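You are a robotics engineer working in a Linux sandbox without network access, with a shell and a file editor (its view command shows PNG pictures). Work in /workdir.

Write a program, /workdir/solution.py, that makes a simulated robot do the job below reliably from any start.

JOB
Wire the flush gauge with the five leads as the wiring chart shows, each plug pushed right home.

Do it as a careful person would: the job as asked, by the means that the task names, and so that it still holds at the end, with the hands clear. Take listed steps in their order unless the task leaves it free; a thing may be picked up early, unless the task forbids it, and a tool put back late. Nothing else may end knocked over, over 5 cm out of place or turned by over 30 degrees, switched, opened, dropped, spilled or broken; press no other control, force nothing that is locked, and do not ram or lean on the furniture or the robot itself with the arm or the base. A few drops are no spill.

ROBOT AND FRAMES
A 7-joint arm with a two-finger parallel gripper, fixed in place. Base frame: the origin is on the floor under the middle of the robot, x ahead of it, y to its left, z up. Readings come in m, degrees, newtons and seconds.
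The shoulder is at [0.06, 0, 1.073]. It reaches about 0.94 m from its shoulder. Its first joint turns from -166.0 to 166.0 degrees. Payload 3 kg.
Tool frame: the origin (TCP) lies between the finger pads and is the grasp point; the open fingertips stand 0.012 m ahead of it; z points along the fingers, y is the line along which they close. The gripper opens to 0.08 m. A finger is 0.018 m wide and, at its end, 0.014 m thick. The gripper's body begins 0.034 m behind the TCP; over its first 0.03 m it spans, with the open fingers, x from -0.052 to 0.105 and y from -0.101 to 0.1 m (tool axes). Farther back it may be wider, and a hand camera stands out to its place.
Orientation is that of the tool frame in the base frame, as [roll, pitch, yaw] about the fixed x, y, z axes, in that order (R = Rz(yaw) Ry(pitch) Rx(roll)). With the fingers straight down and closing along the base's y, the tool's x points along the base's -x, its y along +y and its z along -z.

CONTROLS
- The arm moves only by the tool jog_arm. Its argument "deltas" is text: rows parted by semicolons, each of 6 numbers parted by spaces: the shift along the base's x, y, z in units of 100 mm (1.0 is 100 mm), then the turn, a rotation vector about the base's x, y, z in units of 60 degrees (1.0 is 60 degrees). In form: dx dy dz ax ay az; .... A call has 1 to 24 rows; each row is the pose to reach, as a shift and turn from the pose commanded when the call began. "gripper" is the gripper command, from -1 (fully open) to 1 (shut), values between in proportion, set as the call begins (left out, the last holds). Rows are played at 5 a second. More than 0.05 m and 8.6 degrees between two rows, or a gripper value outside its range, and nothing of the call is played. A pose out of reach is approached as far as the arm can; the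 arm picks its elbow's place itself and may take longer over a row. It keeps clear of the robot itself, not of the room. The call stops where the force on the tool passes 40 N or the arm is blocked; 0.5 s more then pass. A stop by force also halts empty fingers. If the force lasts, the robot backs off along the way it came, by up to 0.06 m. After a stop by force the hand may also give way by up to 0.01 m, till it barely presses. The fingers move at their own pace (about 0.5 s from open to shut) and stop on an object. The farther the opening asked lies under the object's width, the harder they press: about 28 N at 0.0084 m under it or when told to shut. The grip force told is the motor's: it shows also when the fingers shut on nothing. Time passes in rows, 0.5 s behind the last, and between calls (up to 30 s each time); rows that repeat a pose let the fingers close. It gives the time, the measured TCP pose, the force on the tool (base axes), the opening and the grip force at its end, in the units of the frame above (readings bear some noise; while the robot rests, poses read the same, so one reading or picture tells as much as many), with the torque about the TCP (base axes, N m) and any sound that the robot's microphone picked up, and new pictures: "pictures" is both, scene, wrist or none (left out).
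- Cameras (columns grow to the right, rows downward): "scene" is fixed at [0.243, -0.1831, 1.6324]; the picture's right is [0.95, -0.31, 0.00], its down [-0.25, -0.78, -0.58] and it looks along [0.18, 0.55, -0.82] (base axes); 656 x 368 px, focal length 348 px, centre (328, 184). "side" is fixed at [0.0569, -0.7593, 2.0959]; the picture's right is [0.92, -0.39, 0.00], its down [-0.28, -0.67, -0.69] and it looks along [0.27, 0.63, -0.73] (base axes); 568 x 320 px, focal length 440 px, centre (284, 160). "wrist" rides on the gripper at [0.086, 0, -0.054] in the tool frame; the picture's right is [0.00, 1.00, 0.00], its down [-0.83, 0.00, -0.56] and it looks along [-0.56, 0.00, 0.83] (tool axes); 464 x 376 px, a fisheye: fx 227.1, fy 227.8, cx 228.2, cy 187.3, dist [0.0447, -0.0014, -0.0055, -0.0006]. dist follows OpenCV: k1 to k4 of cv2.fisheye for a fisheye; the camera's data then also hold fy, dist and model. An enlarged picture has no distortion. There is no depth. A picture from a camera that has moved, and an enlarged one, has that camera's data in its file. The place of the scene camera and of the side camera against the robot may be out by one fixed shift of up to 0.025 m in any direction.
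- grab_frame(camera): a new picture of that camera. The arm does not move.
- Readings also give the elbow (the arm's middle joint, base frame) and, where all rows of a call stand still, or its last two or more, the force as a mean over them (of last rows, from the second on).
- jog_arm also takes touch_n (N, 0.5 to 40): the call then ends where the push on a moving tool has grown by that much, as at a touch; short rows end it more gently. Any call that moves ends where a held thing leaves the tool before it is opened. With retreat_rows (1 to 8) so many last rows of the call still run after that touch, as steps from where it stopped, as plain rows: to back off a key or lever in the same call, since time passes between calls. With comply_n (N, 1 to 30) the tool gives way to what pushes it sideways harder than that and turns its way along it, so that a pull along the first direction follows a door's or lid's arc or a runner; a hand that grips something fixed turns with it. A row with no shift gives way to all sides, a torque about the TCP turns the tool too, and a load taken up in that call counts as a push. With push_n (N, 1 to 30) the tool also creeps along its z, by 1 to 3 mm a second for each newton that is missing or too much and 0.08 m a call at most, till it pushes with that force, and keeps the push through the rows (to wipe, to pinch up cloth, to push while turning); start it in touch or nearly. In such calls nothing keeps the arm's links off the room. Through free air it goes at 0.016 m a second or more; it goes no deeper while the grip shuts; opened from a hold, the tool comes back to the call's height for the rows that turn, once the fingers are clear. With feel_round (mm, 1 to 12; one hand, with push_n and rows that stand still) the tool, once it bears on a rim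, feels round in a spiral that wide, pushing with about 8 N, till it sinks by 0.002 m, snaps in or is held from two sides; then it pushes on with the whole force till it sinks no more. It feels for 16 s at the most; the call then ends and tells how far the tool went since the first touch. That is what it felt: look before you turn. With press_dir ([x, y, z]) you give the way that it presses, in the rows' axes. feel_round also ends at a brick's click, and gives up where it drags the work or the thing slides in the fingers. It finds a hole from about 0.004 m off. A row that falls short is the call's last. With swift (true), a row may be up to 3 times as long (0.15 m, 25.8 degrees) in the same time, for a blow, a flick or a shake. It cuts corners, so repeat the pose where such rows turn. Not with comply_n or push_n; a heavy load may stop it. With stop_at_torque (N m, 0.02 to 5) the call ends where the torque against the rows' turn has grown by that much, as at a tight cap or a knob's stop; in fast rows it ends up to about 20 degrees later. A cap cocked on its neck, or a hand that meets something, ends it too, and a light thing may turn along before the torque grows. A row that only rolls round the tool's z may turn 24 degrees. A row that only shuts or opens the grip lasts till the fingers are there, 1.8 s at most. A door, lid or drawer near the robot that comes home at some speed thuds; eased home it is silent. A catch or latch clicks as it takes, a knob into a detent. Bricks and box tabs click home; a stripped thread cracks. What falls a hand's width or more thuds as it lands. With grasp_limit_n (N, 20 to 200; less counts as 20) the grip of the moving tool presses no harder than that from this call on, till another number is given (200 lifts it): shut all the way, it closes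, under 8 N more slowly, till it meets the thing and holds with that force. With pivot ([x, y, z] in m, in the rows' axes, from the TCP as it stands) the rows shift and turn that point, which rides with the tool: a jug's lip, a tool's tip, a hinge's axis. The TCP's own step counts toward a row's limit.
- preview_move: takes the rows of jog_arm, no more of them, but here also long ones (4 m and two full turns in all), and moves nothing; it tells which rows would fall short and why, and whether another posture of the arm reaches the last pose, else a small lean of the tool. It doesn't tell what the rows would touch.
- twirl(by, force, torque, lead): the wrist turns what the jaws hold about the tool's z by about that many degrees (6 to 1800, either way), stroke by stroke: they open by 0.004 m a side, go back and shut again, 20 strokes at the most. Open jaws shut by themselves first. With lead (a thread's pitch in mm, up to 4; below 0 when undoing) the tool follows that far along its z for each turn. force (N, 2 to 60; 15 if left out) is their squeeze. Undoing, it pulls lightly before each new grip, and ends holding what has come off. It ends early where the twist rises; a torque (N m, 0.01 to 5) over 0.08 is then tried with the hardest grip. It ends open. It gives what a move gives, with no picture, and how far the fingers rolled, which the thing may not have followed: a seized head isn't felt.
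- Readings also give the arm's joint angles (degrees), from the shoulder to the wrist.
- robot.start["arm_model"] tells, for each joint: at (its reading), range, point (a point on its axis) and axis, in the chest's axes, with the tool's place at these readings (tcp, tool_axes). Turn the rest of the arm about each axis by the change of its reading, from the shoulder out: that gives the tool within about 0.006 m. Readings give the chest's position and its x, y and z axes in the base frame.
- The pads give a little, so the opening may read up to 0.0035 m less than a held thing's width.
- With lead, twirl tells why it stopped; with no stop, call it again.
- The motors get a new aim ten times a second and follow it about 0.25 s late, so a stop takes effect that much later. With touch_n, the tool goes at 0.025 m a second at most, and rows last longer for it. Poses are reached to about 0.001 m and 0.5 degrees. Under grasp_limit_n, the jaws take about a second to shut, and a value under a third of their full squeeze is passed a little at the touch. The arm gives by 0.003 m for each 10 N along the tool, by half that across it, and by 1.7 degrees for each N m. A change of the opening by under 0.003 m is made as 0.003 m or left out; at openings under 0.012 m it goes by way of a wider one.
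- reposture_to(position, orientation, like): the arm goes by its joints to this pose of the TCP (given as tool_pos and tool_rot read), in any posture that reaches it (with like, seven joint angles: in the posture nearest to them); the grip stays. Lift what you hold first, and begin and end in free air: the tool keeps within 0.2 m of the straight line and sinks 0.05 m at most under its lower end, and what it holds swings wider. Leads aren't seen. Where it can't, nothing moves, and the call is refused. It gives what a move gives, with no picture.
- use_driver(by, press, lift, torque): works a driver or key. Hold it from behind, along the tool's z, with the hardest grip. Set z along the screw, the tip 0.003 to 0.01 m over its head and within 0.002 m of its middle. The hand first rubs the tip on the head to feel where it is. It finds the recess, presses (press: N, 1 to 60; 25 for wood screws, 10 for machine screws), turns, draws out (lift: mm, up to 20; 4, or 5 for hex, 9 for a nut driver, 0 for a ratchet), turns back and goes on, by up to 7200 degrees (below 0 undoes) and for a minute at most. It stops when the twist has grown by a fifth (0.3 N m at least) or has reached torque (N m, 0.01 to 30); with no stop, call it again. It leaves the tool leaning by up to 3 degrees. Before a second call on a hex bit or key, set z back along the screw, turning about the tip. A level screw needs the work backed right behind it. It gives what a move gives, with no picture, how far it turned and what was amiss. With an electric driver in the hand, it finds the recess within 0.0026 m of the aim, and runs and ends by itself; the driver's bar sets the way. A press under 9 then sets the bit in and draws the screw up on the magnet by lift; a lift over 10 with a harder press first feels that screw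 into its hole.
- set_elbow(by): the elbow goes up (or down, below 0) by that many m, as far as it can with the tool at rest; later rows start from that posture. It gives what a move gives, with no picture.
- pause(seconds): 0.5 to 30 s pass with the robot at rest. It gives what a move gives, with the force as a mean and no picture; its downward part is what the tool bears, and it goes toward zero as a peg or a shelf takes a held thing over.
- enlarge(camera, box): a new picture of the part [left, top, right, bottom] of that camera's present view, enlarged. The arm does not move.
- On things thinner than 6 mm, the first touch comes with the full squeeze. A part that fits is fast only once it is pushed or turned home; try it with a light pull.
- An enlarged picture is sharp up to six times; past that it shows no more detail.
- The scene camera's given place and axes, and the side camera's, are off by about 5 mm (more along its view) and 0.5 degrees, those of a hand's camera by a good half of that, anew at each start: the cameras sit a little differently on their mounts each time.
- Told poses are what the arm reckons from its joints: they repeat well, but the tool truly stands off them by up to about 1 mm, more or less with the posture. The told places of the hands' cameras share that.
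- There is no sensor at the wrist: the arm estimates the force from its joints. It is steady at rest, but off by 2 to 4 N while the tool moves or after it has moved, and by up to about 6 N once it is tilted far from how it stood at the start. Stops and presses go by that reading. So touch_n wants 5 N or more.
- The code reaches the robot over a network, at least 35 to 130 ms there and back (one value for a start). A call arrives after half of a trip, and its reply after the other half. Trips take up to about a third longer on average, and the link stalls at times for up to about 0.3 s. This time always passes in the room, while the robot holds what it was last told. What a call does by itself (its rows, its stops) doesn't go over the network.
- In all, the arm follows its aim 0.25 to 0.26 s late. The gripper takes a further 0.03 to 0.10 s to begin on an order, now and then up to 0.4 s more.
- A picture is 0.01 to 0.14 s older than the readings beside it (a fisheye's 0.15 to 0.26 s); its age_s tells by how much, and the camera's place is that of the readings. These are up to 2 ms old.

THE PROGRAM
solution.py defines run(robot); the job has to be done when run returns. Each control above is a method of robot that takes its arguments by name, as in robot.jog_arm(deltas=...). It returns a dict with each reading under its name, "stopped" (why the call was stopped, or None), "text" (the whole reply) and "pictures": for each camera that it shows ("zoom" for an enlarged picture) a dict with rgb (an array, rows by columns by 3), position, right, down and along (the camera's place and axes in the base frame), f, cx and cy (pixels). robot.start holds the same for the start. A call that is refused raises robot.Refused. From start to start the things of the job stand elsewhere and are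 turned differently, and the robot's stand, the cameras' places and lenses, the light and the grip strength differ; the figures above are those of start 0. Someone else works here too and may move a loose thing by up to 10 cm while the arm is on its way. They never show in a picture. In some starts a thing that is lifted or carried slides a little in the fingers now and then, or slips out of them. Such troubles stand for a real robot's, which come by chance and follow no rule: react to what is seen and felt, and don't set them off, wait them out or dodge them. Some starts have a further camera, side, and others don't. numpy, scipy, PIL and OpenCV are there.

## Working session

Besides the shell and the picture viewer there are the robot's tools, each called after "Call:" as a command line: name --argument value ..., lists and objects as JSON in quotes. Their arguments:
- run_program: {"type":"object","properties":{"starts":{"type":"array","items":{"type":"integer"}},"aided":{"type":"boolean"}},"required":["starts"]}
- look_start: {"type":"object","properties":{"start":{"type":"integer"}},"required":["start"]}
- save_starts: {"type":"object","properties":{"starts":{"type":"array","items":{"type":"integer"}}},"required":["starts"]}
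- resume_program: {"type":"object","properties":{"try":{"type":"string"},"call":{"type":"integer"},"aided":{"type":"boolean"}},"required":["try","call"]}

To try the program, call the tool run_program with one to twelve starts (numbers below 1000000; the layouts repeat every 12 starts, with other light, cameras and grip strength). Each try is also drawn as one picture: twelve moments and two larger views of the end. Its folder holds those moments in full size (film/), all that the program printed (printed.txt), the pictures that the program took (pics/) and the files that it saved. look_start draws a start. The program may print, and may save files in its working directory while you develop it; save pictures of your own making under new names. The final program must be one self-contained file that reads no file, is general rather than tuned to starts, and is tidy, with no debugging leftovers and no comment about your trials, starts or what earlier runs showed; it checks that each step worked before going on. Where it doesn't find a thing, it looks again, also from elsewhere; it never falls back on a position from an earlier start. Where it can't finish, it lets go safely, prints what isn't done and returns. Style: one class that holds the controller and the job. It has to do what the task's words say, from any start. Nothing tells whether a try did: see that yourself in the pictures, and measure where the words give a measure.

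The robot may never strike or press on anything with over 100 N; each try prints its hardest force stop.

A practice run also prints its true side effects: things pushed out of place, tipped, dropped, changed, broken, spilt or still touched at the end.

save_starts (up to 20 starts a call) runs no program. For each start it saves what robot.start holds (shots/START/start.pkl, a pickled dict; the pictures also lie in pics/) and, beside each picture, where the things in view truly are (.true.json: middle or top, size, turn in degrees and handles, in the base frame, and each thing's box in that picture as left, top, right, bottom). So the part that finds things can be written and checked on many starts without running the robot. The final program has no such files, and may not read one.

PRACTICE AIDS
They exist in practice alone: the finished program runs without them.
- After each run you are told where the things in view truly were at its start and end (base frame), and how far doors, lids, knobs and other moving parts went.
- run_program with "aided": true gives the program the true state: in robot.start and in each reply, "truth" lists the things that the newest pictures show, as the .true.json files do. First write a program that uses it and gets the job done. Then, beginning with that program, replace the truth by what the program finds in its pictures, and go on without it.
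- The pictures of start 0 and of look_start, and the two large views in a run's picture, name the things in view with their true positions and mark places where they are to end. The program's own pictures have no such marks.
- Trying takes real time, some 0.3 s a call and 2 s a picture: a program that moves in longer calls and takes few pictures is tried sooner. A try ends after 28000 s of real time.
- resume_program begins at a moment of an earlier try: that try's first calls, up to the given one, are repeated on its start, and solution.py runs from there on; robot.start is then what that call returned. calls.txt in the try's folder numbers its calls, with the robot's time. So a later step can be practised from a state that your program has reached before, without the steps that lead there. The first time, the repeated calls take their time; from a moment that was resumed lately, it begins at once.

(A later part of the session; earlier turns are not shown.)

```bash
cd /workdir; cat src/10_motion.py src/20_gauge.py
```

```text
class GaugeWirer:
    """The controller and the job. A step that does not work raises RuntimeError."""

    def __init__(self, robot):
        self.robot = robot
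        self.shoulder = np.add(robot.start['chest position'], robot.start['arm_model']['point'][1])
        self.reply = self.position = self.axes = self.width = None
        self.heading = self.lean = self.roll = 0.0
        self.camera_error = np.zeros(6)
        self.origin = self.facing = self.frame = None
        self.wiring, self.plugged, self.cords = {}, {}, {}
        self.loose, self.tried, self.laid = [], [], None
        self.in_doubt, self.topple_side = False, 1.0
        self.note(robot.start)
        self.lens = self.look()

    # ------------------------------------------------------------------ moving

    def note(self, reply):
        """Takes over the readings of a reply. A plug that pops out puts all plugs in doubt."""
        self.reply, self.position, self.width = reply, np.array(reply['tool_pos'], float), reply['gripper_width']
        self.axes = Rotation.from_euler('xyz', reply['tool_rot'], degrees=True).as_matrix()
        heading, self.roll, pitch = Rotation.from_matrix(self.axes * (-1.0, 1.0, -1.0)).as_euler('ZXY', degrees=True)
        self.heading, self.lean = self.heading + wrap(heading - self.heading), -pitch
        self.in_doubt |= self.heard('pop')

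    def heard(self, sound):
        return sound in (self.reply.get('heard') or '')

    def pose(self):
        return self.position, self.heading, self.lean, self.roll

    def rows(self, poses):
        """Poses as rows from the present pose."""
        rows = []
        for position, *angles in poses:
            turn = Rotation.from_matrix(attitude(*angles) @ self.axes.T).as_rotvec(degrees=True)
            rows.append(' '.join('%.5f' % value for value in np.r_[(position - self.position) * 10.0, turn / 60.0]))
        return '; '.join(rows)

    def follow(self, poses, **options):
        """Goes through poses; tells whether it got to the last without being stopped."""
        poses = poses + poses[-1:]
        while poses:
            self.note(self.robot.jog_arm(deltas=self.rows(poses[:24]), pictures='none', **options))
            if self.reply['stopped'] or 'out of reach' in self.reply['text']:
                return False
            poses = poses[23:] if len(poses) > 24 else []
        return True

    def move(self, pose, step=0.035, **options):
        """Goes straight to a pose; tells whether it got there."""
        return self.follow(between(self.pose(), pose, step), **options)

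    def move_by(self, shift, step=0.035, **options):
        return self.move((self.position + shift, *self.pose()[1:]), step, **options)

    def nudge(self, shift, count=3, **options):
        """Holds a shift from the commanded pose for some rows."""
        rows = ['%.5f %.5f %.5f 0 0 0' % tuple(shift * 10.0)] * count
        self.note(self.robot.jog_arm(deltas='; '.join(rows), pictures='none', **options))

    def grip(self, opening):
        """Sets the fingers' opening; 0 shuts them with the full squeeze."""
        self.nudge(0.0 * UP, gripper=1.0 - opening / 0.04)

    def settle(self, seconds=1.2):
        self.note(self.robot.pause(seconds=seconds))

    def rise(self, height):
        """Raises the hand to at least a height over the bench."""
        short = self.place(0.0, 0.0, height)[2] - self.position[2]
        return short < 0.005 or self.move_by(short * UP, 0.03)

    def fly(self, pose):
        """Takes the empty hand to a pose high over the bench, with the elbow up; tells whether it got there."""
        self.rise(CLEAR_HEIGHT)
        azimuth = float(bearing(pose[0] - self.shoulder))
        orientation = Rotation.from_matrix(attitude(*pose[1:])).as_euler('xyz', degrees=True)
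        try:
            reply = self.robot.reposture_to(position=pose[0].tolist(), orientation=orientation.tolist(),
                                            like=[azimuth, 0.0, 0.0, 130.0, 0.0, 50.0, azimuth - float(pose[1])])
        except self.robot.Refused:
            return False
        self.heading = pose[1]
        self.note(reply)
        return np.linalg.norm(self.position - pose[0]) < 0.01

    def flange(self, pose):
        """The flange's place from the shoulder at a pose."""
        return pose[0] - HAND_LENGTH * attitude(*pose[1:])[:, 2] - self.shoulder

    def unwound(self, position, heading):
        """A heading within the turn that the wrist can make at a place, and how far it is from that turn's ends."""
        middle = bearing(position - self.shoulder) + 45.0
        return middle + wrap(heading - middle), 164.0 - abs(wrap(heading - middle))

    def strain(self, pose):
        """0 where the arm holds a pose at ease, 1 at its limits."""
        flange, along = self.flange(pose), attitude(*pose[1:])[:, 2]
        wrist = flange - WRIST_OFFSET * unit(flange - (flange @ along) * along)
        margins = ((FARTHEST_WRIST - np.linalg.norm(wrist)) / 0.05, (np.linalg.norm(flange[:2]) - NEAREST_FLANGE) / 0.05,
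                   (self.unwound(*pose[:2])[1] - 10.0) / 25.0)
        return max(1.0 - min(margins), 0.0)

    def kept_off(self, pose):
        """A pose moved out from the robot's column as far as the arm needs."""
        flange = self.flange(pose) * (1.0, 1.0, 0.0)
        return pose[0] + unit(flange) * max(NEAREST_FLANGE - np.linalg.norm(flange), 0.0), *pose[1:]

    # ------------------------------------------------------------------ looking

    @staticmethod
    def mounted(view, error):
        """A view with the camera's place and axes that follow from the tool's pose and the mounting error."""
        return changed(view, origin=view.tool_position + view.tool_axes @ (CAMERA_PLACE + error[:3]),
                       axes=CAMERA_AXES @ Rotation.from_rotvec(error[3:]).as_matrix().T @ view.tool_axes.T)

    def as_view(self, picture):
        left, _, right = np.linalg.svd(np.array([picture['right'], picture['down'], picture['along']], float))
        tool_axes = (left @ right).T @ CAMERA_AXES
        fisheye = picture.get('model') == 'fisheye'
        view = SimpleNamespace(
            rgb=picture['rgb'].astype(np.float32), opening=self.width, tool_axes=tool_axes,
            tool_position=np.array(picture['position'], float) - tool_axes @ CAMERA_PLACE,
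            focal=np.array([picture['f'], picture['fy'] if fisheye else picture['f']]),
            centre=np.array([picture['cx'], picture['cy']]) - 0.5,
            dist=np.array(picture['dist'], float) if fisheye else None)
        return self.mounted(view, self.camera_error)

    def look(self):
        """A whole picture from the hand camera."""
        return self.as_view(self.robot.grab_frame(camera='wrist')['pictures']['wrist'])

    def zoom(self, point, radius):
        """An enlarged picture of what lies within a radius of a point."""
        view = self.mounted(changed(self.lens, tool_position=self.position, tool_axes=self.axes), self.camera_error)
        size = np.array(view.rgb.shape[1::-1])
        half = np.clip(view.focal[0] * np.arctan2(radius, np.linalg.norm(point - view.origin)), 38.0, size.min() / 2 - 1.0)
        middle = np.clip(project(view, point), half, size - half)
        box = np.r_[middle - half, middle + half].round().astype(int).tolist()
        return self.as_view(self.robot.enlarge(camera='wrist', box=box)['pictures']['zoom'])

    # ------------------------------------------------------------------ the gauge

    def set_frame(self, origin, facing):
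        self.origin, self.facing = origin, facing
        self.frame = np.array([ahead(facing), ahead(facing + 90.0), UP])

    def place(self, depth, left, height):
        """A point of the gauge's frame in the base frame."""
        return self.origin + np.array([depth, left, height]) @ self.frame

    def in_gauge(self, points):
        """Points of the base frame in the gauge's frame."""
        return (points - self.origin) @ self.frame.T

    def fixed_boxes(self):
        """The gauge and the plugs that are in."""
        return GAUGE_BOXES + [((-0.055, left - 0.01, SOCKET_HEIGHT - 0.008), (0.0, left + 0.01, SOCKET_HEIGHT + 0.008))
                              for left in self.plugged]

    def find_gauge(self):
        """Finds the gauge roughly, by the yellow labels on top of its probes."""
        for x, y in ((0.42, 0.3), (0.42, 0.0), (0.4, 0.55), (0.3, 0.3), (0.55, 0.2), (0.42, -0.3)):
            self.move((np.array([x, y, BENCH_LEVEL + 0.36]), 0.0, 0.0, 0.0))
            view = self.look()
            centre = np.array([x + 0.2, y, BENCH_LEVEL + 0.08])
            grid = plane_grid(centre, ahead(-90.0), ahead(180.0), 0.7, 0.3, 0.002)
            tint, brightness = chroma(rectify(view, grid), np.median(view.rgb[60:240, 80:-80], (0, 1)))
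            yellow = (tint[..., 1] < -0.7) & (abs(tint[..., 0] - 0.25) < 0.35) & (brightness > -0.6)
            labels = [grid[blob].mean(0) for blob in blobs(morph(morph(yellow, cv2.MORPH_CLOSE, 7), cv2.MORPH_OPEN, 9), 60)
                      if (brightness[morph(blob, cv2.MORPH_DILATE, 7) & ~blob] < -0.6).mean() > 0.25]
            for four in itertools.combinations(sorted(labels[:8], key=lambda p: -p[1]), 4):
                (left, middle), misfit = np.polyfit(PROBES, np.array(four)[:, :2], 1, full=True)[:2]
                if misfit.sum() < 0.02 ** 2 and abs(np.linalg.norm(left) - 1.0) < 0.1:
                    facing = bearing(left) - 90.0
                    self.set_frame(np.r_[middle, BENCH_LEVEL] - 0.02 * ahead(facing), facing)
                    return
        raise RuntimeError('the gauge was not found')

    def face_grid(self, centre, half_width, half_height, step):
        return plane_grid(centre, -self.frame[1], -UP, half_width, half_height, step)

    def find_socket(self, view, guess, kind, reach):
        """Where a socket's middle shows on the plane of the faces, or None."""
        step, flat = 0.00025, kind not in LABELS
        half_width, half_height = 0.011 if flat else 0.0075, 0.0075
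        x, y, _ = np.moveaxis(plane_grid(np.zeros(3), *np.eye(3)[:2], half_width, half_height, step), -1, 0)
        outside = np.maximum(abs(x) - 0.0067, abs(y) - 0.0029) if flat else np.hypot(x, y) - 0.0033
        template = np.clip(outside / step + 0.5, 0.0, 1.0)
        if kind in ('probe', 'readout'):
            template -= np.clip((outside - 0.0008) / step + 0.5, 0.0, 1.0)
        template = cv2.GaussianBlur(template.astype(np.float32), (0, 0), 1.3)
        grey = rectify(view, self.face_grid(guess, half_width + reach, half_height + reach, step)).mean(2)
        if np.isnan(grey).any():
            return None
        score = cv2.matchTemplate(grey, template, cv2.TM_CCOEFF_NORMED)
        row, column = np.array(np.unravel_index(score[1:-1, 1:-1].argmax(), np.array(score.shape) - 2)) + 1
        if score[row, column] < 0.62:
            return None
        down, right = (index - (len(line) - 1) / 2 + 0.5 * (line[index - 1] - line[index + 1])
                       / (line[index - 1] - 2.0 * line[index] + line[index + 1] - 1e-9)
                       for index, line in ((row, score[:, column]), (column, score[row])))
        return guess - step * (right * self.frame[1] + down * UP)

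    def survey_gauge(self):
        """Fits the gauge's pose and the hand camera's mounting error to the sockets seen from several sides."""
        sights, views = [], []
        for left, distance, turn, lean, roll in (
                (0.265, 0.22, 0, 15, 0), (0.05, 0.21, -35, 15, 22), (0.025, 0.17, 0, 25, 0), (0.0, 0.23, 0, -5, 0),
                (0.0, 0.21, 35, 15, -22), (-0.255, 0.22, 0, 15, 0), (-0.35, 0.22, 0, 15, 0)):
            target = self.place(0.0, left, SOCKET_HEIGHT)
            self.move(viewpoint(target, distance, self.facing + turn, lean, roll))
            self.settle(1.5)
            view = self.zoom(target, 0.55 * distance)
            views.append(view)
            for offset, kind in SOCKETS.items():
                found = self.find_socket(view, self.place(0.0, offset, SOCKET_HEIGHT), kind, 0.017)
                if found is not None:
                    sights.append((view, offset, project(view, found)))

        def misfit(values):
            left = ahead(np.degrees(values[3]) + 90.0)
            errors = [project(self.mounted(view, values[4:]), values[:3] + offset * left) - pixel for view, offset, pixel in sights]
            return np.r_[np.ravel(errors), values[4:] * 30.0]

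        if len(sights) < 12:
            raise RuntimeError('too few sockets were seen')
        guess = np.r_[self.place(0.0, 0.0, SOCKET_HEIGHT), np.radians(self.facing), self.camera_error]
        fit = least_squares(misfit, guess, x_scale=0.001, loss='soft_l1')
        if np.percentile(abs(fit.fun), 80) > 1.5:
            raise RuntimeError('the sockets do not fit the gauge')
        self.set_frame(fit.x[:3] - SOCKET_HEIGHT * UP, np.degrees(fit.x[3]))
        self.camera_error = fit.x[4:]
        return [self.mounted(view, self.camera_error) for view in views]
```

```bash
cd /workdir; cat src/25_chart.py src/30_bench.py src/40_plan.py
```

```text
    # ------------------------------------------------------------------ the chart

    def read_labels(self, views):
        """The character over each round socket, by the socket's place."""
        labels = {}
        for left, kind in SOCKETS.items():
            if kind in LABELS:
                rise, half, heights = LABELS[kind]
                centre = self.place(0.0, left, SOCKET_HEIGHT + rise)
                for view in sorted(views, key=lambda v: np.linalg.norm(v.origin - centre)):
                    grey = rectify(view, self.face_grid(centre, half, half, 0.00025))[..., 1]
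                    if not np.isnan(grey).any() and labels.get(left) is None:
                        labels[left] = character(grey, np.array(heights) / 0.00025,
                                                 lambda middle: np.linalg.norm(middle - len(grey) / 2))
        if any(labels.get(left) is None for left, kind in SOCKETS.items() if kind in LABELS):
            raise RuntimeError('the labels of the sockets could not be read')
        return labels

    def find_bars(self, view):
        """The left and right end of each lead's coloured bar on the chart, or None."""
        down = -np.cos(CHART_LEAN) * UP - np.sin(CHART_LEAN) * self.frame[0]
        grid = plane_grid(self.place(CHART_DEPTH, 0.0, CHART_HEIGHT), -self.frame[1], down, 0.5, 0.2, 0.001)
        rgb = rectify(view, grid)
        bright = rgb.sum(2) > np.nanpercentile(rgb.sum(2), 85)
        tint, _ = chroma(rgb, np.median(rgb[bright], 0))
        found = []
        for colour in CHROMA:
            found.append([])
            for blob in blobs(likeness(tint, colour) > 0.3, 200):
                rows, columns = np.nonzero(blob)
                ends = np.array([columns.min(), columns.max()])
                if 80 < np.ptp(ends) < 190 and len(rows) < 18 * np.ptp(ends):
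                    line = np.polyval(np.polyfit(columns, rows, 1), ends)
                    found[-1].append(grid[line.round().astype(int).clip(0, len(grid) - 1), ends])
        for bars in itertools.product(*found):
            if np.ptp(np.array(bars) @ self.frame[1], axis=0).max() < 0.025:
                return dict(zip(CHROMA, bars))
        return None

    def read_row(self, view, bar):
        """The last characters of the names left and right of a bar."""
        length, right = np.linalg.norm(bar[1] - bar[0]), unit(bar[1] - bar[0])
        down = np.cross(np.cos(CHART_LEAN) * self.frame[0] - np.sin(CHART_LEAN) * UP, right)
        grids = (plane_grid(centre - 0.03 * length * down, right, down, 0.3 * length, 0.115 * length, length / 300)
                 for centre in (bar[0] - 0.32 * length * right, bar[1] + 0.72 * length * right))
        return [character(rectify(view, grid)[..., 1], (22, 55), lambda middle: -middle[0]) for grid in grids]

    def read_chart(self, labels):
        """Each lead's two sockets, by matching the chart's names with the labels on the gauge."""
        for left, distance, lean in ((0.0, 0.42, 40.0), (0.1, 0.38, 35.0), (-0.1, 0.38, 35.0), (0.0, 0.48, 30.0)):
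            self.rise(CLEAR_HEIGHT)
            self.move(viewpoint(self.place(CHART_DEPTH, left, CHART_HEIGHT + 0.07), distance, self.facing, lean, 0.0))
            self.settle()
            bars = self.find_bars(self.look())
            if bars is None:
                continue
            view = self.zoom(np.mean(list(bars.values()), (0, 1)), 0.22)
            bars = self.find_bars(view) or bars
            rows = [self.read_row(view, bar) for bar in bars.values()]
            if any(mark is None for row in rows for mark in row):
                continue
            sides = []
            for marks, kind in zip(zip(*rows), ('probe', 'channel')):
                lefts = [left for left, other in SOCKETS.items() if other == kind]
                score = np.array(marks) @ np.array([labels[left] for left in lefts]).T
                chosen = linear_sum_assignment(score, maximize=True)
                if score[chosen].min() > 0.6:
                    sides.append([lefts[k] for k in chosen[1]])
            if len(sides) == 2:
                return {**dict(zip(bars, zip(*sides))), 'black': tuple(left for left, kind in SOCKETS.items() if kind not in LABELS)}
        raise RuntimeError('the chart could not be read')

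    # ------------------------------------------------------------------ the leads

    def map_grid(self):
        """The map's cells as points, at the height of a plug's middle."""
        half = (np.array(MAP_SHAPE) - 1) * MAP_STEP / 2
        return plane_grid(self.place(*(MAP_CORNER - half), ROUND[2]), -self.frame[1], -self.frame[0], *half[::-1], MAP_STEP)

    def hidden(self, view, grid):
        """Which points of a grid show the gauge, a plug that is in or a finger in a view."""
        points = grid[1::3, 1::3]
        in_tool = [(place - view.tool_position) @ view.tool_axes for place in (view.origin, points)]
        met = (rays_meet(self.in_gauge(view.origin), self.in_gauge(points), self.fixed_boxes(), 0.003)
               | rays_meet(*in_tool, finger_boxes(view.opening, view.opening), 0.002))
        return cv2.resize(met.astype(np.uint8), grid.shape[1::-1], interpolation=cv2.INTER_NEAREST) > 0

    def map_leads(self, view, grid):
        """A mask for each lead on a piece of the map, and the mask of what was seen."""
        rgb = rectify(view, grid)
        seen = ~np.isnan(rgb[..., 0]) & ~self.hidden(view, grid)
        depth = self.in_gauge(grid[:, :1])[..., 0]
        on_bench = seen & (depth > 0.007 - BENCH_DEPTH)
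        rgb[~on_bench] = np.median(rgb[on_bench][::7], 0) if on_bench.any() else 0.0
        shares = likenesses(rgb, cv2.medianBlur(rgb.astype(np.uint8), 61))
        masks = {colour: (share > 0.38) & on_bench for colour, share in shares.items()}
        shaded = distances(np.any([masks[colour] for colour in CHROMA], 0)) < 0.0065
        labels, count = ndimage.label(masks['black'], np.ones((3, 3)))
        masks['black'] &= (np.bincount(labels[~shaded & (depth < 0.0)], minlength=count + 1) > 40)[labels]
        return masks, seen

    def find_plugs(self, masks, grid):
        """The loose plugs on a piece of the map, each with a score."""
        anything = morph(np.any(list(masks.values()), 0), cv2.MORPH_CLOSE, 3)
        for colour, mask in masks.items():
            bridged = morph(mask, cv2.MORPH_CLOSE, 3) | morph(mask, cv2.MORPH_CLOSE, 9) & anything
            for blob in blobs(morph(bridged, cv2.MORPH_OPEN, 11), 130)[:4]:
                score, cell, angle = match_plug(bridged, blob, FLAT if colour == 'black' else ROUND)
                if score > 0.55:
                    yield changed(new_plug(colour, grid[cell], self.facing + angle), score=score)

    def inspect(self, left):
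        """Looks at the plug in a socket, and forgets it if it is gone."""
        plug = new_plug(self.plugged[left], None, self.facing)
        plug.middle = self.place(-plug.shape[0] - 0.004, left, SOCKET_HEIGHT)
        seen = fit_plug(plug, self.zoom(plug.middle - 0.005 * self.frame[0], 0.04), (8.0, 2.0, 0.0, 0.0))
        if seen.score < 0.3:
            del self.plugged[left]

    def scan(self, offset):
        """Maps the cords and the loose plugs from above. While in doubt it also inspects the plugs that are in."""
        grid, inspecting = self.map_grid(), self.in_doubt
        lefts = self.in_gauge(grid[0])[:, 1]
        stations = (np.array([0.41, 0.14, -0.13, -0.4]) + offset)[::1 if self.in_gauge(self.position)[1] > 0.0 else -1]
        nearest = np.full(MAP_SHAPE, np.inf)
        self.cords, self.in_doubt, found = {colour: np.zeros(MAP_SHAPE, bool) for colour in self.wiring}, False, []
        for station in stations:
            position = self.place(-0.11, station, 0.29)
            outward = (position - self.shoulder) * (1.0, 1.0, 0.0)
            pose = position - unit(outward) * max(np.linalg.norm(outward) - 0.72, 0.0), self.facing, -12.0, 0.0
            if not (station != stations[0] and self.move(pose, 0.045) or self.fly(pose)):
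                self.in_doubt |= inspecting
                continue
            self.settle(0.8)
            for left in list(self.plugged):
                if inspecting and stations[abs(stations - left).argmin()] == station:
                    self.inspect(left)
            view = self.zoom(self.place(-0.165, station, 0.0), 0.23)
            piece = np.s_[:, slice(*np.nonzero(abs(lefts - station) < 0.3)[0][[0, -1]])]
            masks, seen = self.map_leads(view, grid[piece])
            distance = np.where(seen, abs(lefts[piece[1]] - self.in_gauge(view.origin)[1]), np.inf)
            for colour, mask in masks.items():
                np.copyto(self.cords[colour][piece], mask, where=distance < nearest[piece])
            nearest[piece] = np.minimum(nearest[piece], distance)
            found += [(plug.score - np.linalg.norm((plug.middle - view.origin)[:2]), plug)
                      for plug in self.find_plugs(masks, grid[piece])]
        self.loose = []
        for _, plug in sorted(found, key=lambda entry: -entry[0]):
            gaps = [np.linalg.norm(other.middle - plug.middle) for other in self.loose if other.colour == plug.colour]
            if len(gaps) < len(self.free_sockets(plug.colour)) and min(gaps, default=1.0) > 0.02:
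                self.loose.append(plug)

    def trace(self, plug):
        """Points along the first half of a plug's cord, and on which of them the cord shows."""
        ink = cv2.GaussianBlur(self.cords[plug.colour].astype(np.float32), (0, 0), 1.5)
        turns = np.arange(-20.0, 21.0, 5.0)
        paths = (plug.middle - (plug.shape[0] + RELIEF) * ahead(plug.heading))[None, None]
        headings, scores = np.array([plug.heading + 180.0]), np.zeros(1)
        for _ in range(int(0.55 * CORD_LENGTH / CORD_STEP)):
            headings = (headings[:, None] + turns).ravel()
            paths = paths.repeat(len(turns), 0)
            paths = np.concatenate([paths, (paths[:, -1] + CORD_STEP * ahead(headings))[:, None]], 1)
            ends = cells(self.in_gauge(paths[:, -1]))
            scores = (scores[:, None] - 0.3 * (turns / 20.0) ** 2).ravel() + ink[ends]
            order = np.argsort(-scores)
            kept = order[np.sort(np.unique(np.c_[ends][order], axis=0, return_index=True)[1])][:60]
            paths, headings, scores = paths[kept], headings[kept], scores[kept]
        shown = ink[cells(self.in_gauge(paths[0]))] > 0.35
        return paths[0], shown & np.logical_and.accumulate(np.convolve(shown, np.ones(10))[:len(shown)] + (np.arange(len(shown)) < 9) > 0)

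    def sight(self, plug):
        """A plug as it lies now, seen from close by."""
        self.settle()
        view = self.zoom(plug.middle, 0.04)
        guesses = [changed(plug, shape=shape, middle=np.r_[plug.middle[:2], self.origin[2] + shape[2] + 0.0002])
                   for shape in ((FLAT, ON_EDGE) if plug.colour == 'black' else (ROUND,))]
        level = max((fit_plug(guess, view, (7.0, 7.0, 10.0, 0.0)) for guess in guesses), key=lambda seen: seen.score)
        tilted = fit_plug(level, view, (3.0, 0.0, 0.0, 10.0))
        if abs(tilted.pitch) < 2.5 or tilted.score < level.score + 0.03:
            return level
        ray = tilted.middle - view.origin
        return changed(tilted, middle=tilted.middle + ray / ray[2] * plug.shape[0] * np.radians(abs(tilted.pitch)))

    # ------------------------------------------------------------------ planning

    def free_sockets(self, colour):
        return [left for left in self.wiring[colour] if left not in self.plugged]

    def footprint(self, plug, behind, margin):
        """The cells under a plug's body and some length behind it."""
        length, width, _ = np.array(plug.shape) + margin
        corners = [(along, side, 0.0) for along, side in ((length, width), (length, -width), (-length - behind, -width),
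                                                          (-length - behind, width))]
        rows, columns = cells(self.in_gauge(plug.middle + corners @ plug_axes(plug.heading, 0.0).T))
        return cv2.fillConvexPoly(np.zeros(MAP_SHAPE, np.uint8), np.c_[columns, rows].astype(np.int32), 1) > 0

    def heights(self, plugs=()):
        """The map of how high the hand has to stay to clear the gauge, the plugs that are in and some loose plugs."""
        heights = np.full(MAP_SHAPE, -1.0, np.float32)
        for plug in plugs:
            heights[self.footprint(plug, RELIEF, 0.002)] = 0.021
        for low, high in np.array(self.fixed_boxes()):
            rows, columns = cells(np.array([high + 0.004, low - 0.004]))
            patch = heights[rows[0]:rows[1] + 1, columns[0]:columns[1] + 1]
            patch[:] = np.maximum(patch, high[2] + 0.004)
        return heights

    def surroundings(self, plug):
        """What is around a plug: the heights of other things, how far other cords are, and whether one lies over it."""
        others = np.any([mask for colour, mask in self.cords.items() if colour != plug.colour], 0)
        own = self.cords[plug.colour] & ~self.footprint(plug, 0.035, 0.005)
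        return SimpleNamespace(heights=self.heights([other for other in self.loose if other is not plug]),
                               other_leads=distances(morph(others, cv2.MORPH_OPEN, 2)),
                               cords=distances(morph(others | own, cv2.MORPH_OPEN, 2)),
                               covered=(others & self.footprint(plug, 0.0, -0.003)).sum() > 12)

    def hand(self, pose, opening):
        """Points on the hand at a pose, in the gauge's frame."""
        return self.in_gauge(pose[0]) + hand_points(round(opening, 3)) @ (self.frame @ attitude(*pose[1:])).T

    def fits(self, pose, opening, heights):
        points = self.hand(pose, opening)
        return bool((points[:, 2] > heights[cells(points)]).all())

    def room(self, grasp, cords):
        """How far the fingertips of a grasp stay from cords."""
        points = self.hand(grasp.pose, grasp.opening)
        return cords[cells(points[points[:, 2] < points[:, 2].min() + 0.005])].min()

    def grasp_at(self, point, heading, lean, width, skew, tips):
        """A grasp on something of a width, askew to it, with the fingertips so high over the bench."""
        height = tips + 0.012 * np.cos(np.radians(lean)) + 0.009 * abs(np.sin(np.radians(lean)))
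        position, angle = np.r_[point[:2], self.origin[2] + height], np.radians(skew)
        opening = (max(width, 0.009) + 0.009) / np.cos(angle) + 0.018 * abs(np.tan(angle))
        return SimpleNamespace(pose=(position, self.unwound(position, heading + skew)[0], lean, 0.0), width=width,
                               opening=opening, socket=None, roll=0.0, cord=None)

    def body_grasp(self, plug, around, turn, skew, lean, back):
        """The cost of a grasp on a plug's body, some way back from its middle, and that grasp; None if it cannot be made."""
        where = plug.middle - back * ahead(plug.heading), plug.heading + turn, lean, 2.0 * plug.shape[1], skew
        grasp = self.grasp_at(*where, 0.002)
        strain = self.strain(grasp.pose)
        if strain > 1.0 or not self.fits(grasp.pose, grasp.opening, around.heights):
            return None
        room = self.room(grasp, around.cords)
        cost = 0.6 * strain ** 2 + 50.0 * max(0.006 - room, 0.0) + 0.3 * around.covered
        if room > 0.0015:
            return cost, grasp
        return cost + 0.5 + abs(lean) / 40.0 + 1.7 * around.covered, self.grasp_at(*where, CORD_WIDTH + 0.001)

    def lined_up(self, plug, pose, left, gap, roll):
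        """The pose in which a hand that took a plug at a pose holds it square to a socket, with a gap to the face."""
        held = (plug.middle - pose[0]) @ attitude(*pose[1:]) * (1.0, 0.0, 1.0)
        angles = self.facing, pose[2] - plug.pitch, roll
        return self.place(-gap - plug.shape[0], left, SOCKET_HEIGHT) - attitude(*angles) @ held, *angles

    def direct_grasps(self, plug, around):
        """The grasps with which a plug can go straight to a socket, with their costs."""
        mates = [self.in_gauge(other.middle)[1] for other in self.loose if other.colour == plug.colour]
        sockets = sorted(self.free_sockets(plug.colour), reverse=bool(self.in_gauge(plug.middle)[1] > np.mean(mates)))
        for lean, back in itertools.product((14.0, 7.0, 21.0, 30.0, 0.0), (0.003, 0.007, 0.0, 0.0105)):
            found = self.body_grasp(plug, around, 0.0, 0.0, lean, back)
            for left in sockets if found else ():
                cost, grasp = found
                homes = [self.lined_up(plug, grasp.pose, left, 0.0, roll)
                         for roll in ((0.0, 6.0, 12.0, -6.0, -12.0) if plug.shape == ROUND else (0.0,))]
                for extra, home in sorted(((self.strain(home) ** 2 + 0.01 * abs(home[3]), home) for home in homes),
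                                          key=lambda entry: entry[0]):
                    if extra < 0.9 and self.fits(home, grasp.opening, around.heights):
                        extra += 0.004 * abs(lean - 12.0) + 15.0 * abs(back - 0.003) + 0.4 * (left != sockets[0])
                        yield cost + extra, changed(grasp, socket=left, roll=home[3])
                        break

    def fetching_grasps(self, plug, around):
        """The grasps on a plug's body or cord with which it can be brought elsewhere, with their costs."""
        for turn, skew, lean, back in itertools.product((0.0, 180.0), (0.0, -15.0, 15.0, -30.0, 30.0),
                                                        (0.0, -14.0, 14.0, -26.0, 26.0), (0.0, -0.009, 0.009)):
            found = self.body_grasp(plug, around, turn, skew, lean, back)
            if found:
                yield found[0] + 1.0 + turn / 1000.0 + 0.015 * abs(skew) + 0.004 * abs(lean) + 10.0 * abs(back), found[1]
        points, shown = self.trace(plug)
        heights = self.heights(self.loose)
        for k in (k for k in range(4, len(points) - 2, 2) if shown[k - 2:k + 3].all()):
            heading, cord = bearing(points[k - 2] - points[k + 2]), np.r_[points[k::-2], [plug.middle]]
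            for turn, skew, lean in itertools.product((0.0, 180.0), (0.0, -20.0, 20.0, -40.0, 40.0), (0.0, -18.0, 18.0)):
                grasp = changed(self.grasp_at(points[k], heading + turn, lean, CORD_WIDTH, skew, 0.0), cord=cord)
                strain = self.strain(grasp.pose)
                if strain < 1.0 and self.fits(grasp.pose, grasp.opening, heights):
                    room = self.room(grasp, around.other_leads)
                    yield (1.5 + 6.0 * k * CORD_STEP + 0.6 * strain ** 2 + turn / 1000.0 + 0.01 * abs(skew) + 0.01 * abs(lean)
                           + 300.0 * max(0.005 - room, 0.0)), grasp

    def choices(self):
        """The plugs and grasps that can come next, best first. Plugs near the gauge go before its cords cover them."""
        choices = []
        for plug in self.loose:
            around, (depth, left, _) = self.surroundings(plug), self.in_gauge(plug.middle)
            failures = [pose for middle, pose in self.tried if np.linalg.norm(middle - plug.middle) < 0.02]
            grasps = list(self.direct_grasps(plug, around))
            awkward = min((cost for cost, _ in grasps), default=np.inf) > 0.9
            if awkward or len(failures) > 1:
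                grasps += self.fetching_grasps(plug, around)
            rank = (10.0 * min(-depth, 0.12) - 4.0 * depth + 0.3 * left + 0.3 * len(self.free_sockets(plug.colour))
                    + 0.4 * len(failures) + 0.7 * (awkward and depth < -0.13) - 2.0 * (plug.colour == self.laid and not awkward)
                    - 0.8 * min((cost for cost, _ in grasps), default=0.0))
            for cost, grasp in grasps:
                cost += 0.6 * sum(np.linalg.norm(pose[0] - grasp.pose[0]) < 0.02 and abs(pose[1] - grasp.pose[1]) < 45.0
                                  for pose in failures)
                choices.append((rank + cost, plug, grasp))
        return [choice[1:] for choice in sorted(choices, key=lambda choice: choice[0])]

    def resting_pose(self, plug, around, cord):
        """The pose at which to let go, so that the plug that is held, or drawn by a cord, comes to lie clear."""
        shifts = plane_grid(np.zeros(3), *self.frame[:2], 0.25, 0.25, 0.01).reshape(-1, 3)
        if cord is None:
            turns, shifts = np.repeat((0.0, -30.0, 30.0, -60.0, 60.0), len(shifts)), np.tile(shifts, (5, 1))
            middles, headings, rest = plug.middle + shifts, plug.heading + turns, CORD_LENGTH
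        else:
            links = dragged(cord, shifts)
            turns, middles, headings = np.zeros(len(shifts)), links[-1], bearing(links[-1] - links[-2])
            rest = CORD_LENGTH - 2.0 * CORD_STEP * len(cord)
        depths, lefts, _ = self.in_gauge(middles).T
        clear = np.min([around.other_leads[cells(self.in_gauge(middles + along * ahead(headings)))]
                        for along in (-0.025, 0.0, 0.02)], 0)
        costs = (2.0 * np.linalg.norm(shifts, axis=1) + 0.003 * abs(turns) + 50.0 * (0.035 - clear).clip(0.0)
                 + 25.0 * (depths + 0.15).clip(0.0) + 40.0 * (0.07 - BENCH_DEPTH - depths).clip(0.0)
                 + 40.0 * (abs(lefts) - 0.5).clip(0.0) + 30.0 * (0.04 - np.linalg.norm(middles - plug.middle, axis=1)).clip(0.0)
                 + 12.0 * (abs(np.linalg.norm((middles - self.shoulder)[:, :2], axis=1) - 0.56) - 0.19).clip(0.0)
                 + 2.0 * (cord is None) * (-shifts @ ahead(plug.heading)).clip(0.0))
        for left in set(self.wiring[plug.colour]) & set(self.plugged):
            anchor = self.place(-0.05, left, SOCKET_HEIGHT) - self.position
            costs += 200.0 * (np.linalg.norm(shifts - anchor, axis=1) - max(0.8 * rest, np.linalg.norm(anchor) - 0.01)).clip(0.0)
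        level = self.grasp_at(self.position, self.heading, self.lean, self.width, 0.0, 0.002).pose[0]
        poses = [(k, (level + shifts[k], self.heading + turns[k], self.lean, 0.0)) for k in np.argsort(costs)[:400]]
        poses = [(k, pose) for k, pose in poses if self.strain(pose) < 0.9 and abs(self.unwound(*pose[:2])[0] - pose[1]) < 1.0
                 and self.fits(pose, self.width + 0.01, around.heights)]
        if not poses:
            raise RuntimeError('there is no place for the %s plug' % plug.colour)
        good = (pose for k, pose in poses[:100]
                if any(self.direct_grasps(changed(plug, middle=middles[k], heading=headings[k], pitch=0.0), around)))
        return next(good, poses[0][1])
```

```bash
cd /workdir; cat src/50_job.py src/60_run.py; echo ------; cat exp.py; echo ------; cat dev_rec.py; echo -----; cat lg.py; echo -----; cat dv.py; echo -----; cat t_plan.py; echo ----; cat replay.py; ls runs
```

```text
    # ------------------------------------------------------------------ handling

    def carry(self, goal, lowest):
        """Takes what is held up, across and down to a pose, no higher than it takes to clear the gauge."""
        heights = self.heights()
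        for height in np.arange(lowest, CLEAR_HEIGHT, 0.02):
            start, end = (raised(pose, max(height - self.in_gauge(pose[0])[2], 0.0)) for pose in (self.pose(), goal))
            across = [self.kept_off(pose) for pose in between(start, end, 0.025)]
            if all(self.fits(raised(pose, -0.012), self.width + 0.01, heights) for pose in across):
                break
        if not self.follow(between(self.pose(), start, 0.015) + [start] + across + [end] + between(end, goal, 0.015)):
            raise RuntimeError('what was held did not get to its place')

    def lower(self, pose):
        """Comes straight down to a pose. Where it meets something it stops and lets off the pressure."""
        free = all(self.move(raised(pose, rise), step, touch_n=7.0) for rise, step in ((0.008, 0.005), (0.0, 0.002)))
        low = self.position[2]
        if not free or low > pose[0][2] + 0.0006:
            for _ in range(8):
                self.nudge(0.0006 * UP, 1)
                if self.position[2] > low + 0.0003:
                    break

    def let_go(self):
        """Opens the fingers a little and raises the hand."""
        self.grip(min(self.width + 0.009, 0.08))
        self.move_by(0.05 * UP, 0.012)

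    def approach(self, grasp):
        """Brings the open hand over a grasp; tells whether the arm can make it."""
        if not self.fly(raised(grasp.pose, CLEAR_HEIGHT - self.in_gauge(grasp.pose[0])[2])):
            return False
        way = self.robot.preview_move(deltas=self.rows(between(self.pose(), grasp.pose, 0.03)))
        return 'would fall short' not in way['text'] and self.move(raised(grasp.pose, 0.05), gripper=1.0 - grasp.opening / 0.04)

    def aim(self, plug, grasp):
        """Looks at a plug from over its grasp; returns both as they are now."""
        seen = self.sight(plug)
        if seen.score < 0.5:
            if sum(np.linalg.norm(middle - plug.middle) < 0.008 for middle, _ in self.tried) < 2:
                raise RuntimeError('the %s plug is no longer where it was' % plug.colour)
            seen = plug
        position, heading, lean, roll = grasp.pose
        shift = (seen.middle - plug.middle) * (1.0, 1.0, 0.0)
        return seen, changed(grasp, pose=(position + shift, heading + seen.heading - plug.heading, lean, roll))

    def take(self, grasp):
        """Comes down to a grasp and shuts the fingers; for a cord it feels for the bench first."""
        self.move(raised(grasp.pose, 0.03))
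        self.lower(grasp.pose if grasp.cord is None else raised(grasp.pose, -0.0015))
        if self.position[2] - grasp.pose[0][2] > 0.005:
            raise RuntimeError('something is in the way of the fingers')
        self.grip(0.0)

    def holds(self, width):
        """Tells whether the fingers press on something of a width."""
        return self.reply['gripper_force'] > 10.0 and -0.0025 < self.width - width < 0.001

    def topple(self, grasp):
        """Tips a flat plug that stands on its edge over with one finger, to each side in turn."""
        position, heading, lean, _ = grasp.pose
        start = self.grasp_at(position, heading, lean, 0.0, 0.0, 2.0 * FLAT[2]).pose
        heights = self.heights()
        for _ in range(2):
            self.topple_side = -self.topple_side
            end = position * (1.0, 1.0, 0.0) + start[0] * UP + self.topple_side * (grasp.opening / 2 + 0.006) * ahead(heading + 90.0), *start[1:]
            if self.fits(end, grasp.opening, heights):
                self.grip(grasp.opening)
                self.lower(start)
                self.move(end, 0.003, touch_n=8.0)
                break
        self.move_by(0.05 * UP, 0.012)

    def lay(self, plug, around, cord=None):
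        """Lays the plug that is held, or drawn by a cord, in a clear place."""
        pose = self.resting_pose(plug, around, cord)
        self.carry(raised(pose, 0.02), 0.06 if cord is None else 0.035)
        self.lower(pose)
        self.let_go()

    def push_home(self):
        """Presses the held plug into the socket before it; tells whether it snapped in."""
        self.nudge(0.0 * UP, 5, push_n=20.0, feel_round=5.0, press_dir=self.frame[0].tolist())
        if not self.heard('snap'):
            self.move_by(0.012 * self.frame[0], 0.002, touch_n=24.0)
        return self.heard('snap')

    def plug_in(self, plug, grasp):
        """Carries the plug just taken to its socket and pushes it home."""
        taken = self.pose()
        before, near = (self.lined_up(plug, taken, grasp.socket, gap, grasp.roll) for gap in (0.04, PIN + 0.004))
        self.carry(raised(before, 0.015), 0.085)
        self.move(before, 0.01)
        if not self.holds(grasp.width):
            raise RuntimeError('the %s plug slipped' % plug.colour)
        self.move(near, 0.005, touch_n=8.0)
        if not self.push_home():
            self.move(before, 0.005)
            raise RuntimeError('the %s plug did not go home' % plug.colour)
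        self.plugged[grasp.socket] = plug.colour
        self.let_go()

    def put_away(self, plug, around):
        """Ends a step that failed: what is still carried is laid on the bench, and the hand comes clear."""
        if self.width > 0.002 and self.reply['gripper_force'] > 10.0 and self.in_gauge(self.position)[2] > 0.03:
            try:
                return self.lay(changed(plug, middle=np.r_[self.position[:2], plug.middle[2]], heading=self.heading), around)
            except RuntimeError:
                self.lower(self.grasp_at(self.position, self.heading, self.lean, 0.0, 0.0, 0.002).pose)
        return self.let_go()

    def handle(self, plug, grasp):
        """Does the step that a grasp is for, from over that grasp."""
        around = self.surroundings(plug)
        try:
            if grasp.cord is None:
                plug, grasp = self.aim(plug, grasp)
            if plug.shape == ON_EDGE and grasp.socket is not None:
                return self.topple(grasp)
            self.take(grasp)
            on_edge = plug.colour == 'black' and grasp.cord is None and self.holds(2.0 * ON_EDGE[1])
            if not on_edge and not self.holds(grasp.width):
                raise RuntimeError('the fingers did not close on the %s lead' % plug.colour)
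            if grasp.socket is None:
                return self.lay(plug, around, grasp.cord)
            return self.topple(grasp) if on_edge else self.plug_in(plug, grasp)
        except RuntimeError as trouble:
            print('Trying again:', trouble)
            return self.put_away(plug, around)

    # ------------------------------------------------------------------ the job

    def work(self):
        self.find_gauge()
        self.wiring = self.read_chart(self.read_labels(self.survey_gauge()))
        misses = 0
        for _ in range(60):
            self.in_doubt |= len(self.plugged) == len(SOCKETS)
            self.scan((0.0, 0.14, -0.14)[misses % 3])
            if len(self.plugged) == len(SOCKETS) and not self.in_doubt:
                return
            for plug, grasp in self.choices()[:12]:
                self.tried.append((plug.middle, grasp.pose))
                if self.approach(grasp):
                    count = len(self.plugged)
                    self.handle(plug, grasp)
                    misses, self.laid = 0, plug.colour if len(self.plugged) == count else None
                    break
            else:
                misses += 1
                if misses > 4:
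                    raise RuntimeError('no plug that is left can be found and taken')
        raise RuntimeError('too many steps failed')

    def run(self):
        try:
            self.work()
        except (RuntimeError, self.robot.Refused) as trouble:
            print('Stopped:', trouble)
            self.let_go()
        for colour in (*CHROMA, 'black'):
            count = list(self.plugged.values()).count(colour)
            if count < 2:
                print('Not done: the %s lead has %d of its 2 plugs in.' % (colour, count))


def run(robot):
    GaugeWirer(robot).run()
------

_LOG = open('log.txt', 'w', buffering=1)
def _log(*a): print(*a, file=_LOG)
def _f(x):
    if isinstance(x, SimpleNamespace):
        d = vars(x)
        if 'middle' in d: return '<%s %s h%.1f p%.1f s%.2f>' % (d['colour'], (_W.in_gauge(d['middle'])*1000).round(1), d['heading'], d.get('pitch', 0), d.get('score', 0))
        if 'socket' in d: return '<G %s h%.0f l%.0f w%.4f o%.3f -> %s>' % ((_W.in_gauge(d['position'])*1000).round(1), d['heading'], d['lean'], d['width'], d['opening'], d['socket'])
        return '<view>'
    if isinstance(x, (list, tuple)): return '[' + ' '.join(_f(v) for v in x) + ']'
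    if isinstance(x, float): return '%.4g' % x
    return str(x)
def _truth(w, point):
    for name, kw, rep in reversed(w.robot.calls):
        if name == 'enlarge' and 'truth' in rep:
            t = [t for t in rep['truth'] if 'plug' in t['name']]
            if not t: return ''
            t = min(t, key=lambda t: np.linalg.norm(np.array(t['centre']) - point)); h = t['yaw'] + 90
            return 'TRUE %s h%.0f t%s' % ((w.in_gauge(np.array(t['centre']) + 0.0015*ahead(h))*1000).round(1), wrap(h), t['tilt'])
    return ''
def _wrap(name, show_args=False):
    f = getattr(GaugeWirer, name)
    def g(self, *a, **k):
        global _W; _W = self
        n0, t0 = len(self.robot.calls), _time.process_time()
        try: r = f(self, *a, **k)
        except Trouble as e:
            _log('#%d-%d %s TROUBLE %s | %s' % (n0, len(self.robot.calls), name, e, _brief(self.reply))); raise
        extra = ''
        if name == 'scan': r_ = ' '.join('%s(%.0f,%.0f)' % (p.colour[:3], *(self.in_gauge(p.middle)[:2]*1000)) for p in sorted(r, key=lambda p: p.colour)) + ' plugged %d' % len(self.plugged)
        elif name == 'survey_gauge': r_ = ''; _log('STATE', *self.origin, self.facing, *self.camera_shift, *self.camera_turn)
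        else: r_ = _f(r)
        if name == 'fit_plug': extra = 'from ' + _f(a[0]) + ' ' + _truth(self, r.middle)
        if name in ('lower', 'grip', 'holds_pull'): extra = '%s F%s w%s %s' % ((self.in_gauge(self.position)*1000).round(1), self.reply['wrist_force'], self.width, self.reply['gripper_force'])
        _log('#%d-%d t%.0f cpu%.1f %s %s %s %s' % (n0, len(self.robot.calls), self.reply['clock'], _time.process_time() - t0, name, _f(a) if show_args else '', r_, extra))
        return r
    setattr(GaugeWirer, name, g)
for _n in ('survey_gauge', 'read_chart', 'scan', 'choose', 'fit_plug', 'lower', 'grip', 'take', 'fetch', 'plug_in', 'holds_pull', 'put_away', 'resting_place', 'work'):
    if hasattr(GaugeWirer, _n): _wrap(_n)
_wrap('push_home', True)
_note = GaugeWirer.note
def _note2(self, reply):
    r = _note(self, reply)
    if reply.get('stopped') or 'out of reach' in reply['text'] or 'heard' in reply['text']:
        _log('   ! #%d %s' % (len(self.robot.calls), _brief(reply)))
    return r
GaugeWirer.note = _note2
_reach = GaugeWirer.reachable
def _reach2(self, goal):
    r = _reach(self, goal)
    if not r: _log('   unreachable', _f(goal), self.robot.calls[-1][2]['text'][-260:].replace('\n', ' '))
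    return r
GaugeWirer.reachable = _reach2

def run(robot):
    robot = _Rec(robot)
    try:
        GaugeWirer(robot).run()
    finally:
        robot.save()
------

import pickle as _pickle, time as _time
class _Rec:
    """dev only: records every reply"""
    def __init__(s, robot):
        s._r = robot; s.start = robot.start; s.Refused = robot.Refused; s.calls = []
    def __getattr__(s, name):
        f = getattr(s._r, name)
        def call(**kw):
            try: rep = f(**kw)
            except s._r.Refused as e:
                s.calls.append((name, kw, str(e))); print('REFUSED', name, e); raise
            s.calls.append((name, kw, _pack(rep))); return rep
        return call
    def save(s):
        _pickle.dump((_pack(s.start), s.calls), open('rec.pkl', 'wb'))
def _pack(rep):
    rep = dict(rep)
    rep['pictures'] = {k: {**p, 'rgb': cv2.imencode('.png', p['rgb'])[1].tobytes()} for k, p in (rep.get('pictures') or {}).items()}
    return rep
def _brief(rep):
    extra = [l for l in rep['text'].split('\n') if l.split(':')[0] not in ('clock','tool_pos','tool_rot','wrist_force','torque','gripper_width','gripper_force','joint angles','elbow','chest position','chest axes') and not l.startswith('joints allow')]
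    return 't %s %s %s F %s w %s %s q %s %s' % (rep['clock'], rep['tool_pos'], rep['tool_rot'], rep['wrist_force'], rep['gripper_width'], rep['gripper_force'], [int(q) for q in rep['joint angles']], extra)
np.set_printoptions(precision=4, suppress=True, linewidth=200)
-----
import sys,re
run=sys.argv[1]; lo=int(sys.argv[2]) if len(sys.argv)>2 else 0; hi=int(sys.argv[3]) if len(sys.argv)>3 else 10**9
full=len(sys.argv)>4
un=0;n=0
for l in open(f'/workdir/runs/{run}/log.txt'):
    mm=re.search(r'#(\d+)',l); n=int(mm.group(1)) if mm else n
    if not lo<=n<=hi: continue
    l=re.sub(r' cpu[\d.]+','',l.strip()); l=re.sub(r' +',' ',l); l=l.replace('[ ','[').replace(' ]',']')
    if l.startswith('unreachable'): un+=1; last=l; continue
    if un: print('  (%d unreachable) %s'%(un,last[12:170] if full else '')); un=0
    if l.startswith('!'):
        ex=l[l.index('q ['):]; ex=re.sub(r"'mean force[^']*',? ?",'',ex).replace('the tool went since the first touch','went').replace('the commanded pose is now the measured one','').replace('it sank and bears again, or is held from two sides','sank').replace('stopped in row 5','')
        if 'snap' in l and not full: continue
        print(' ',l[:l.index(' t ')],re.search(r'F \[[^]]*\]',l).group(0),ex[:230]); continue
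    if 'TROUBLE' in l: print(l[:l.index('|')], re.search(r' w [\d.]+',l).group(0)); continue
    if ' choose ' in l: print(re.sub(r' p0.0 s[\d.]+','',l)); continue
    if 'STATE' in l or ' grip ' in l: continue
    if full and ' take ' not in l and ' plug_in ' not in l: print(re.sub(r' from <[^>]*>','',l)[:200])
-----
from replay import *; from grid import grid
import re
COL={'red':(0,0,255),'yellow':(0,220,255),'green':(0,170,0),'blue':(255,80,0),'black':(40,40,40)}
def xy(m,w,p): return tuple(int(x) for x in m.cells(w.in_gauge(p))[::-1])
def draw_map(m,w,grasp=None,photo=False,traces=True,rest=None):
    g=w.map_grid(); im=np.full(g.shape,225,np.uint8); im[w.heights()>0]=170
    if photo:
        lefts=w.in_gauge(g[0])[:,1]; st=np.array([w.in_gauge(v.origin)[1] for v in w.views]); k=abs(lefts[:,None]-st).argmin(1)
        for j,v in enumerate(w.views):
            if (k==j).any(): im[:,k==j]=np.nan_to_num(m.rectify(v,g[:,k==j]))[...,::-1].clip(0,255)
    else:
        for c,mask in w.cords.items(): im[mask]=COL[c]
    for p in w.loose:
        a,b=[xy(m,w,p.middle+s*m.ahead(p.heading)) for s in (0,0.04)]
        cv2.arrowedLine(im,a,b,(255,0,255),1); cv2.circle(im,a,3,(255,255,255),1)
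        if traces:
            pts,on=w.trace(p)
            for q in pts[on][::2]: cv2.circle(im,xy(m,w,q),1,(255,255,255),-1)
    for pose,col in ((grasp and grasp.pose,(255,255,0)),(rest,(0,128,255))):
        if pose is not None:
            pts=w.hand(pose,grasp.opening); im[m.cells(pts[pts[:,2]<0.075])]=col
    return im[60:480,100:1300].copy()
def truth_plugs(rep):
    return [(t['name'].split()[0],np.array(t['centre']),(t['yaw']+270)%360-180,t['tilt']) for t in rep.get('truth',[]) if 'plug' in t['name']]
def state(m,run):
    R=Replay(run); w=m.GaugeWirer(R); import os
    l=[l for f in ('log.txt','printed.txt') if os.path.exists(f'/workdir/runs/{run}/{f}') for l in open(f'/workdir/runs/{run}/{f}') if l.startswith('STATE')][0]
    v=[float(x) for x in re.findall(r'-?\d+\.?\d*(?:e-?\d+)?',l)]
    w.set_frame(np.array(v[:3])-[0,0,0.045],v[3]); w.camera_error=np.array(v[4:10])
    w.wiring={'red': (0.32, 0.05), 'yellow': (0.21, 0.1), 'green': (-0.21, -0.05), 'blue': (-0.3, 0.0), 'black': (-0.1, -0.4)}
    return R,w
def scan_calls(R,start):
    """the four map zooms from call start on"""
    out=[]
    for i in range(start,len(R.calls)):
        n,kw,_=R.calls[i]
        if n=='enlarge' and kw['box'][2]-kw['box'][0]>200: out.append(i)
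        if len(out)==4: return out
def offline_scan(m,R,w,idx,offset=0.0):
    it=iter(idx); w.views=[]
    def pose_at(i):
        while 'tool_pos' not in R.calls[i][2]: i-=1
        w.note(R.calls[i][2])
    pose_at(idx[0])
    def zoom(*a):
        i=next(it); pose_at(i); v=w.as_view(R.rep(i)['pictures']['zoom']); w.views.append(v); return v
    w.move=w.fly=lambda *a,**k: True; w.settle=lambda *a: None; w.zoom=zoom; w.in_doubt=False
    w.scan(offset)
def fg(w,g): return '<%s h%.0f l%.0f o%.0f %s>'%((w.in_gauge(g.pose[0])*1000).round(),g.pose[1],g.pose[2],g.opening*1000,'cord %d'%len(g.cord) if g.cord is not None else 'fetch' if g.socket is None else '->%s r%.0f'%(g.socket,g.roll))
-----
from dv import *
import time,sys
m=src(); ims=[]
for run in sys.argv[1:]:
    R,w=state(m,run); t=time.process_time()
    offline_scan(m,R,w,scan_calls(R,24)); t1=time.process_time()
    ch=w.choices(); t2=time.process_time()
    print(run,len(w.loose),'cpu %.1f %.1f'%(t1-t,t2-t1))
    seen=[]
    for p,g in ch:
        if not any(p is q for q in seen):
            seen.append(p); s=''
            if g.socket is None:
                w.position,w.heading,w.lean,w.roll=g.pose; w.width=g.width; t=time.process_time()
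                rest=w.resting_pose(p,w.surroundings(p),g.cord); s='rest %s h%.0f cpu %.1f'%((w.in_gauge(rest[0])*1000).round(),rest[1],time.process_time()-t)
            else: rest=None
            if len(seen)==1: ims.append(draw_map(m,w,g,rest=rest))
            if g.socket is None or g.roll or g.pose[2] not in (7,14): print('  ',len(seen),p.colour,(w.in_gauge(p.middle)[:2]*1000).round(),fg(w,g),s)
    for p in w.loose:
        if not any(p is q for q in seen): print('   NO GRASP',p.colour,(w.in_gauge(p.middle)[:2]*1000).round())
grid(ims[:4],1,'v/a.png',0.8)
----
import pickle, glob, cv2, numpy as np, types
def src():
    m = types.ModuleType('sol'); exec(''.join(open(f).read() for f in sorted(glob.glob('/workdir/src/*.py'))), m.__dict__); return m
def unpack(rep):
    if isinstance(rep, str): return rep
    rep = dict(rep); rep['pictures'] = {k: {**p, 'rgb': cv2.imdecode(np.frombuffer(p['rgb'], np.uint8), 1)} for k, p in rep['pictures'].items()}
    return rep
class Done(Exception): pass
class Replay:
    class Refused(Exception): pass
    def __init__(s, run):
        start, s.calls = pickle.load(open(f'/workdir/runs/{run}/rec.pkl', 'rb')); s.start = unpack(start); s.i = 0
    def rep(s, i): return unpack(s.calls[i][2])
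    def __getattr__(s, name):
        def call(**kw):
            if s.i >= len(s.calls) or s.calls[s.i][0] != name: raise Done(f'{s.i} {name}')
            r = s.rep(s.i); s.i += 1
            if isinstance(r, str): raise s.Refused(r)
            return r
        return call
np.set_printoptions(precision=4, suppress=True, linewidth=200)
002_start0
003_start0
004_start0
005_start0
006_start0
007_start0
007_start1
007_start10
007_start11
007_start2
007_start3
007_start4
007_start5
007_start6
007_start7
007_start8
007_start9
008_start0
008_start11
008_start3
008_start5
008_start7
008_start8
009_start0
010_start0
011_start0
012_start0
013_start0
014_start0
015_start12
015_start14
015_start16
015_start17
015_start18
015_start20
015_start22
015_start23
016_start13
016_start15
016_start17
016_start21
017_start0
```

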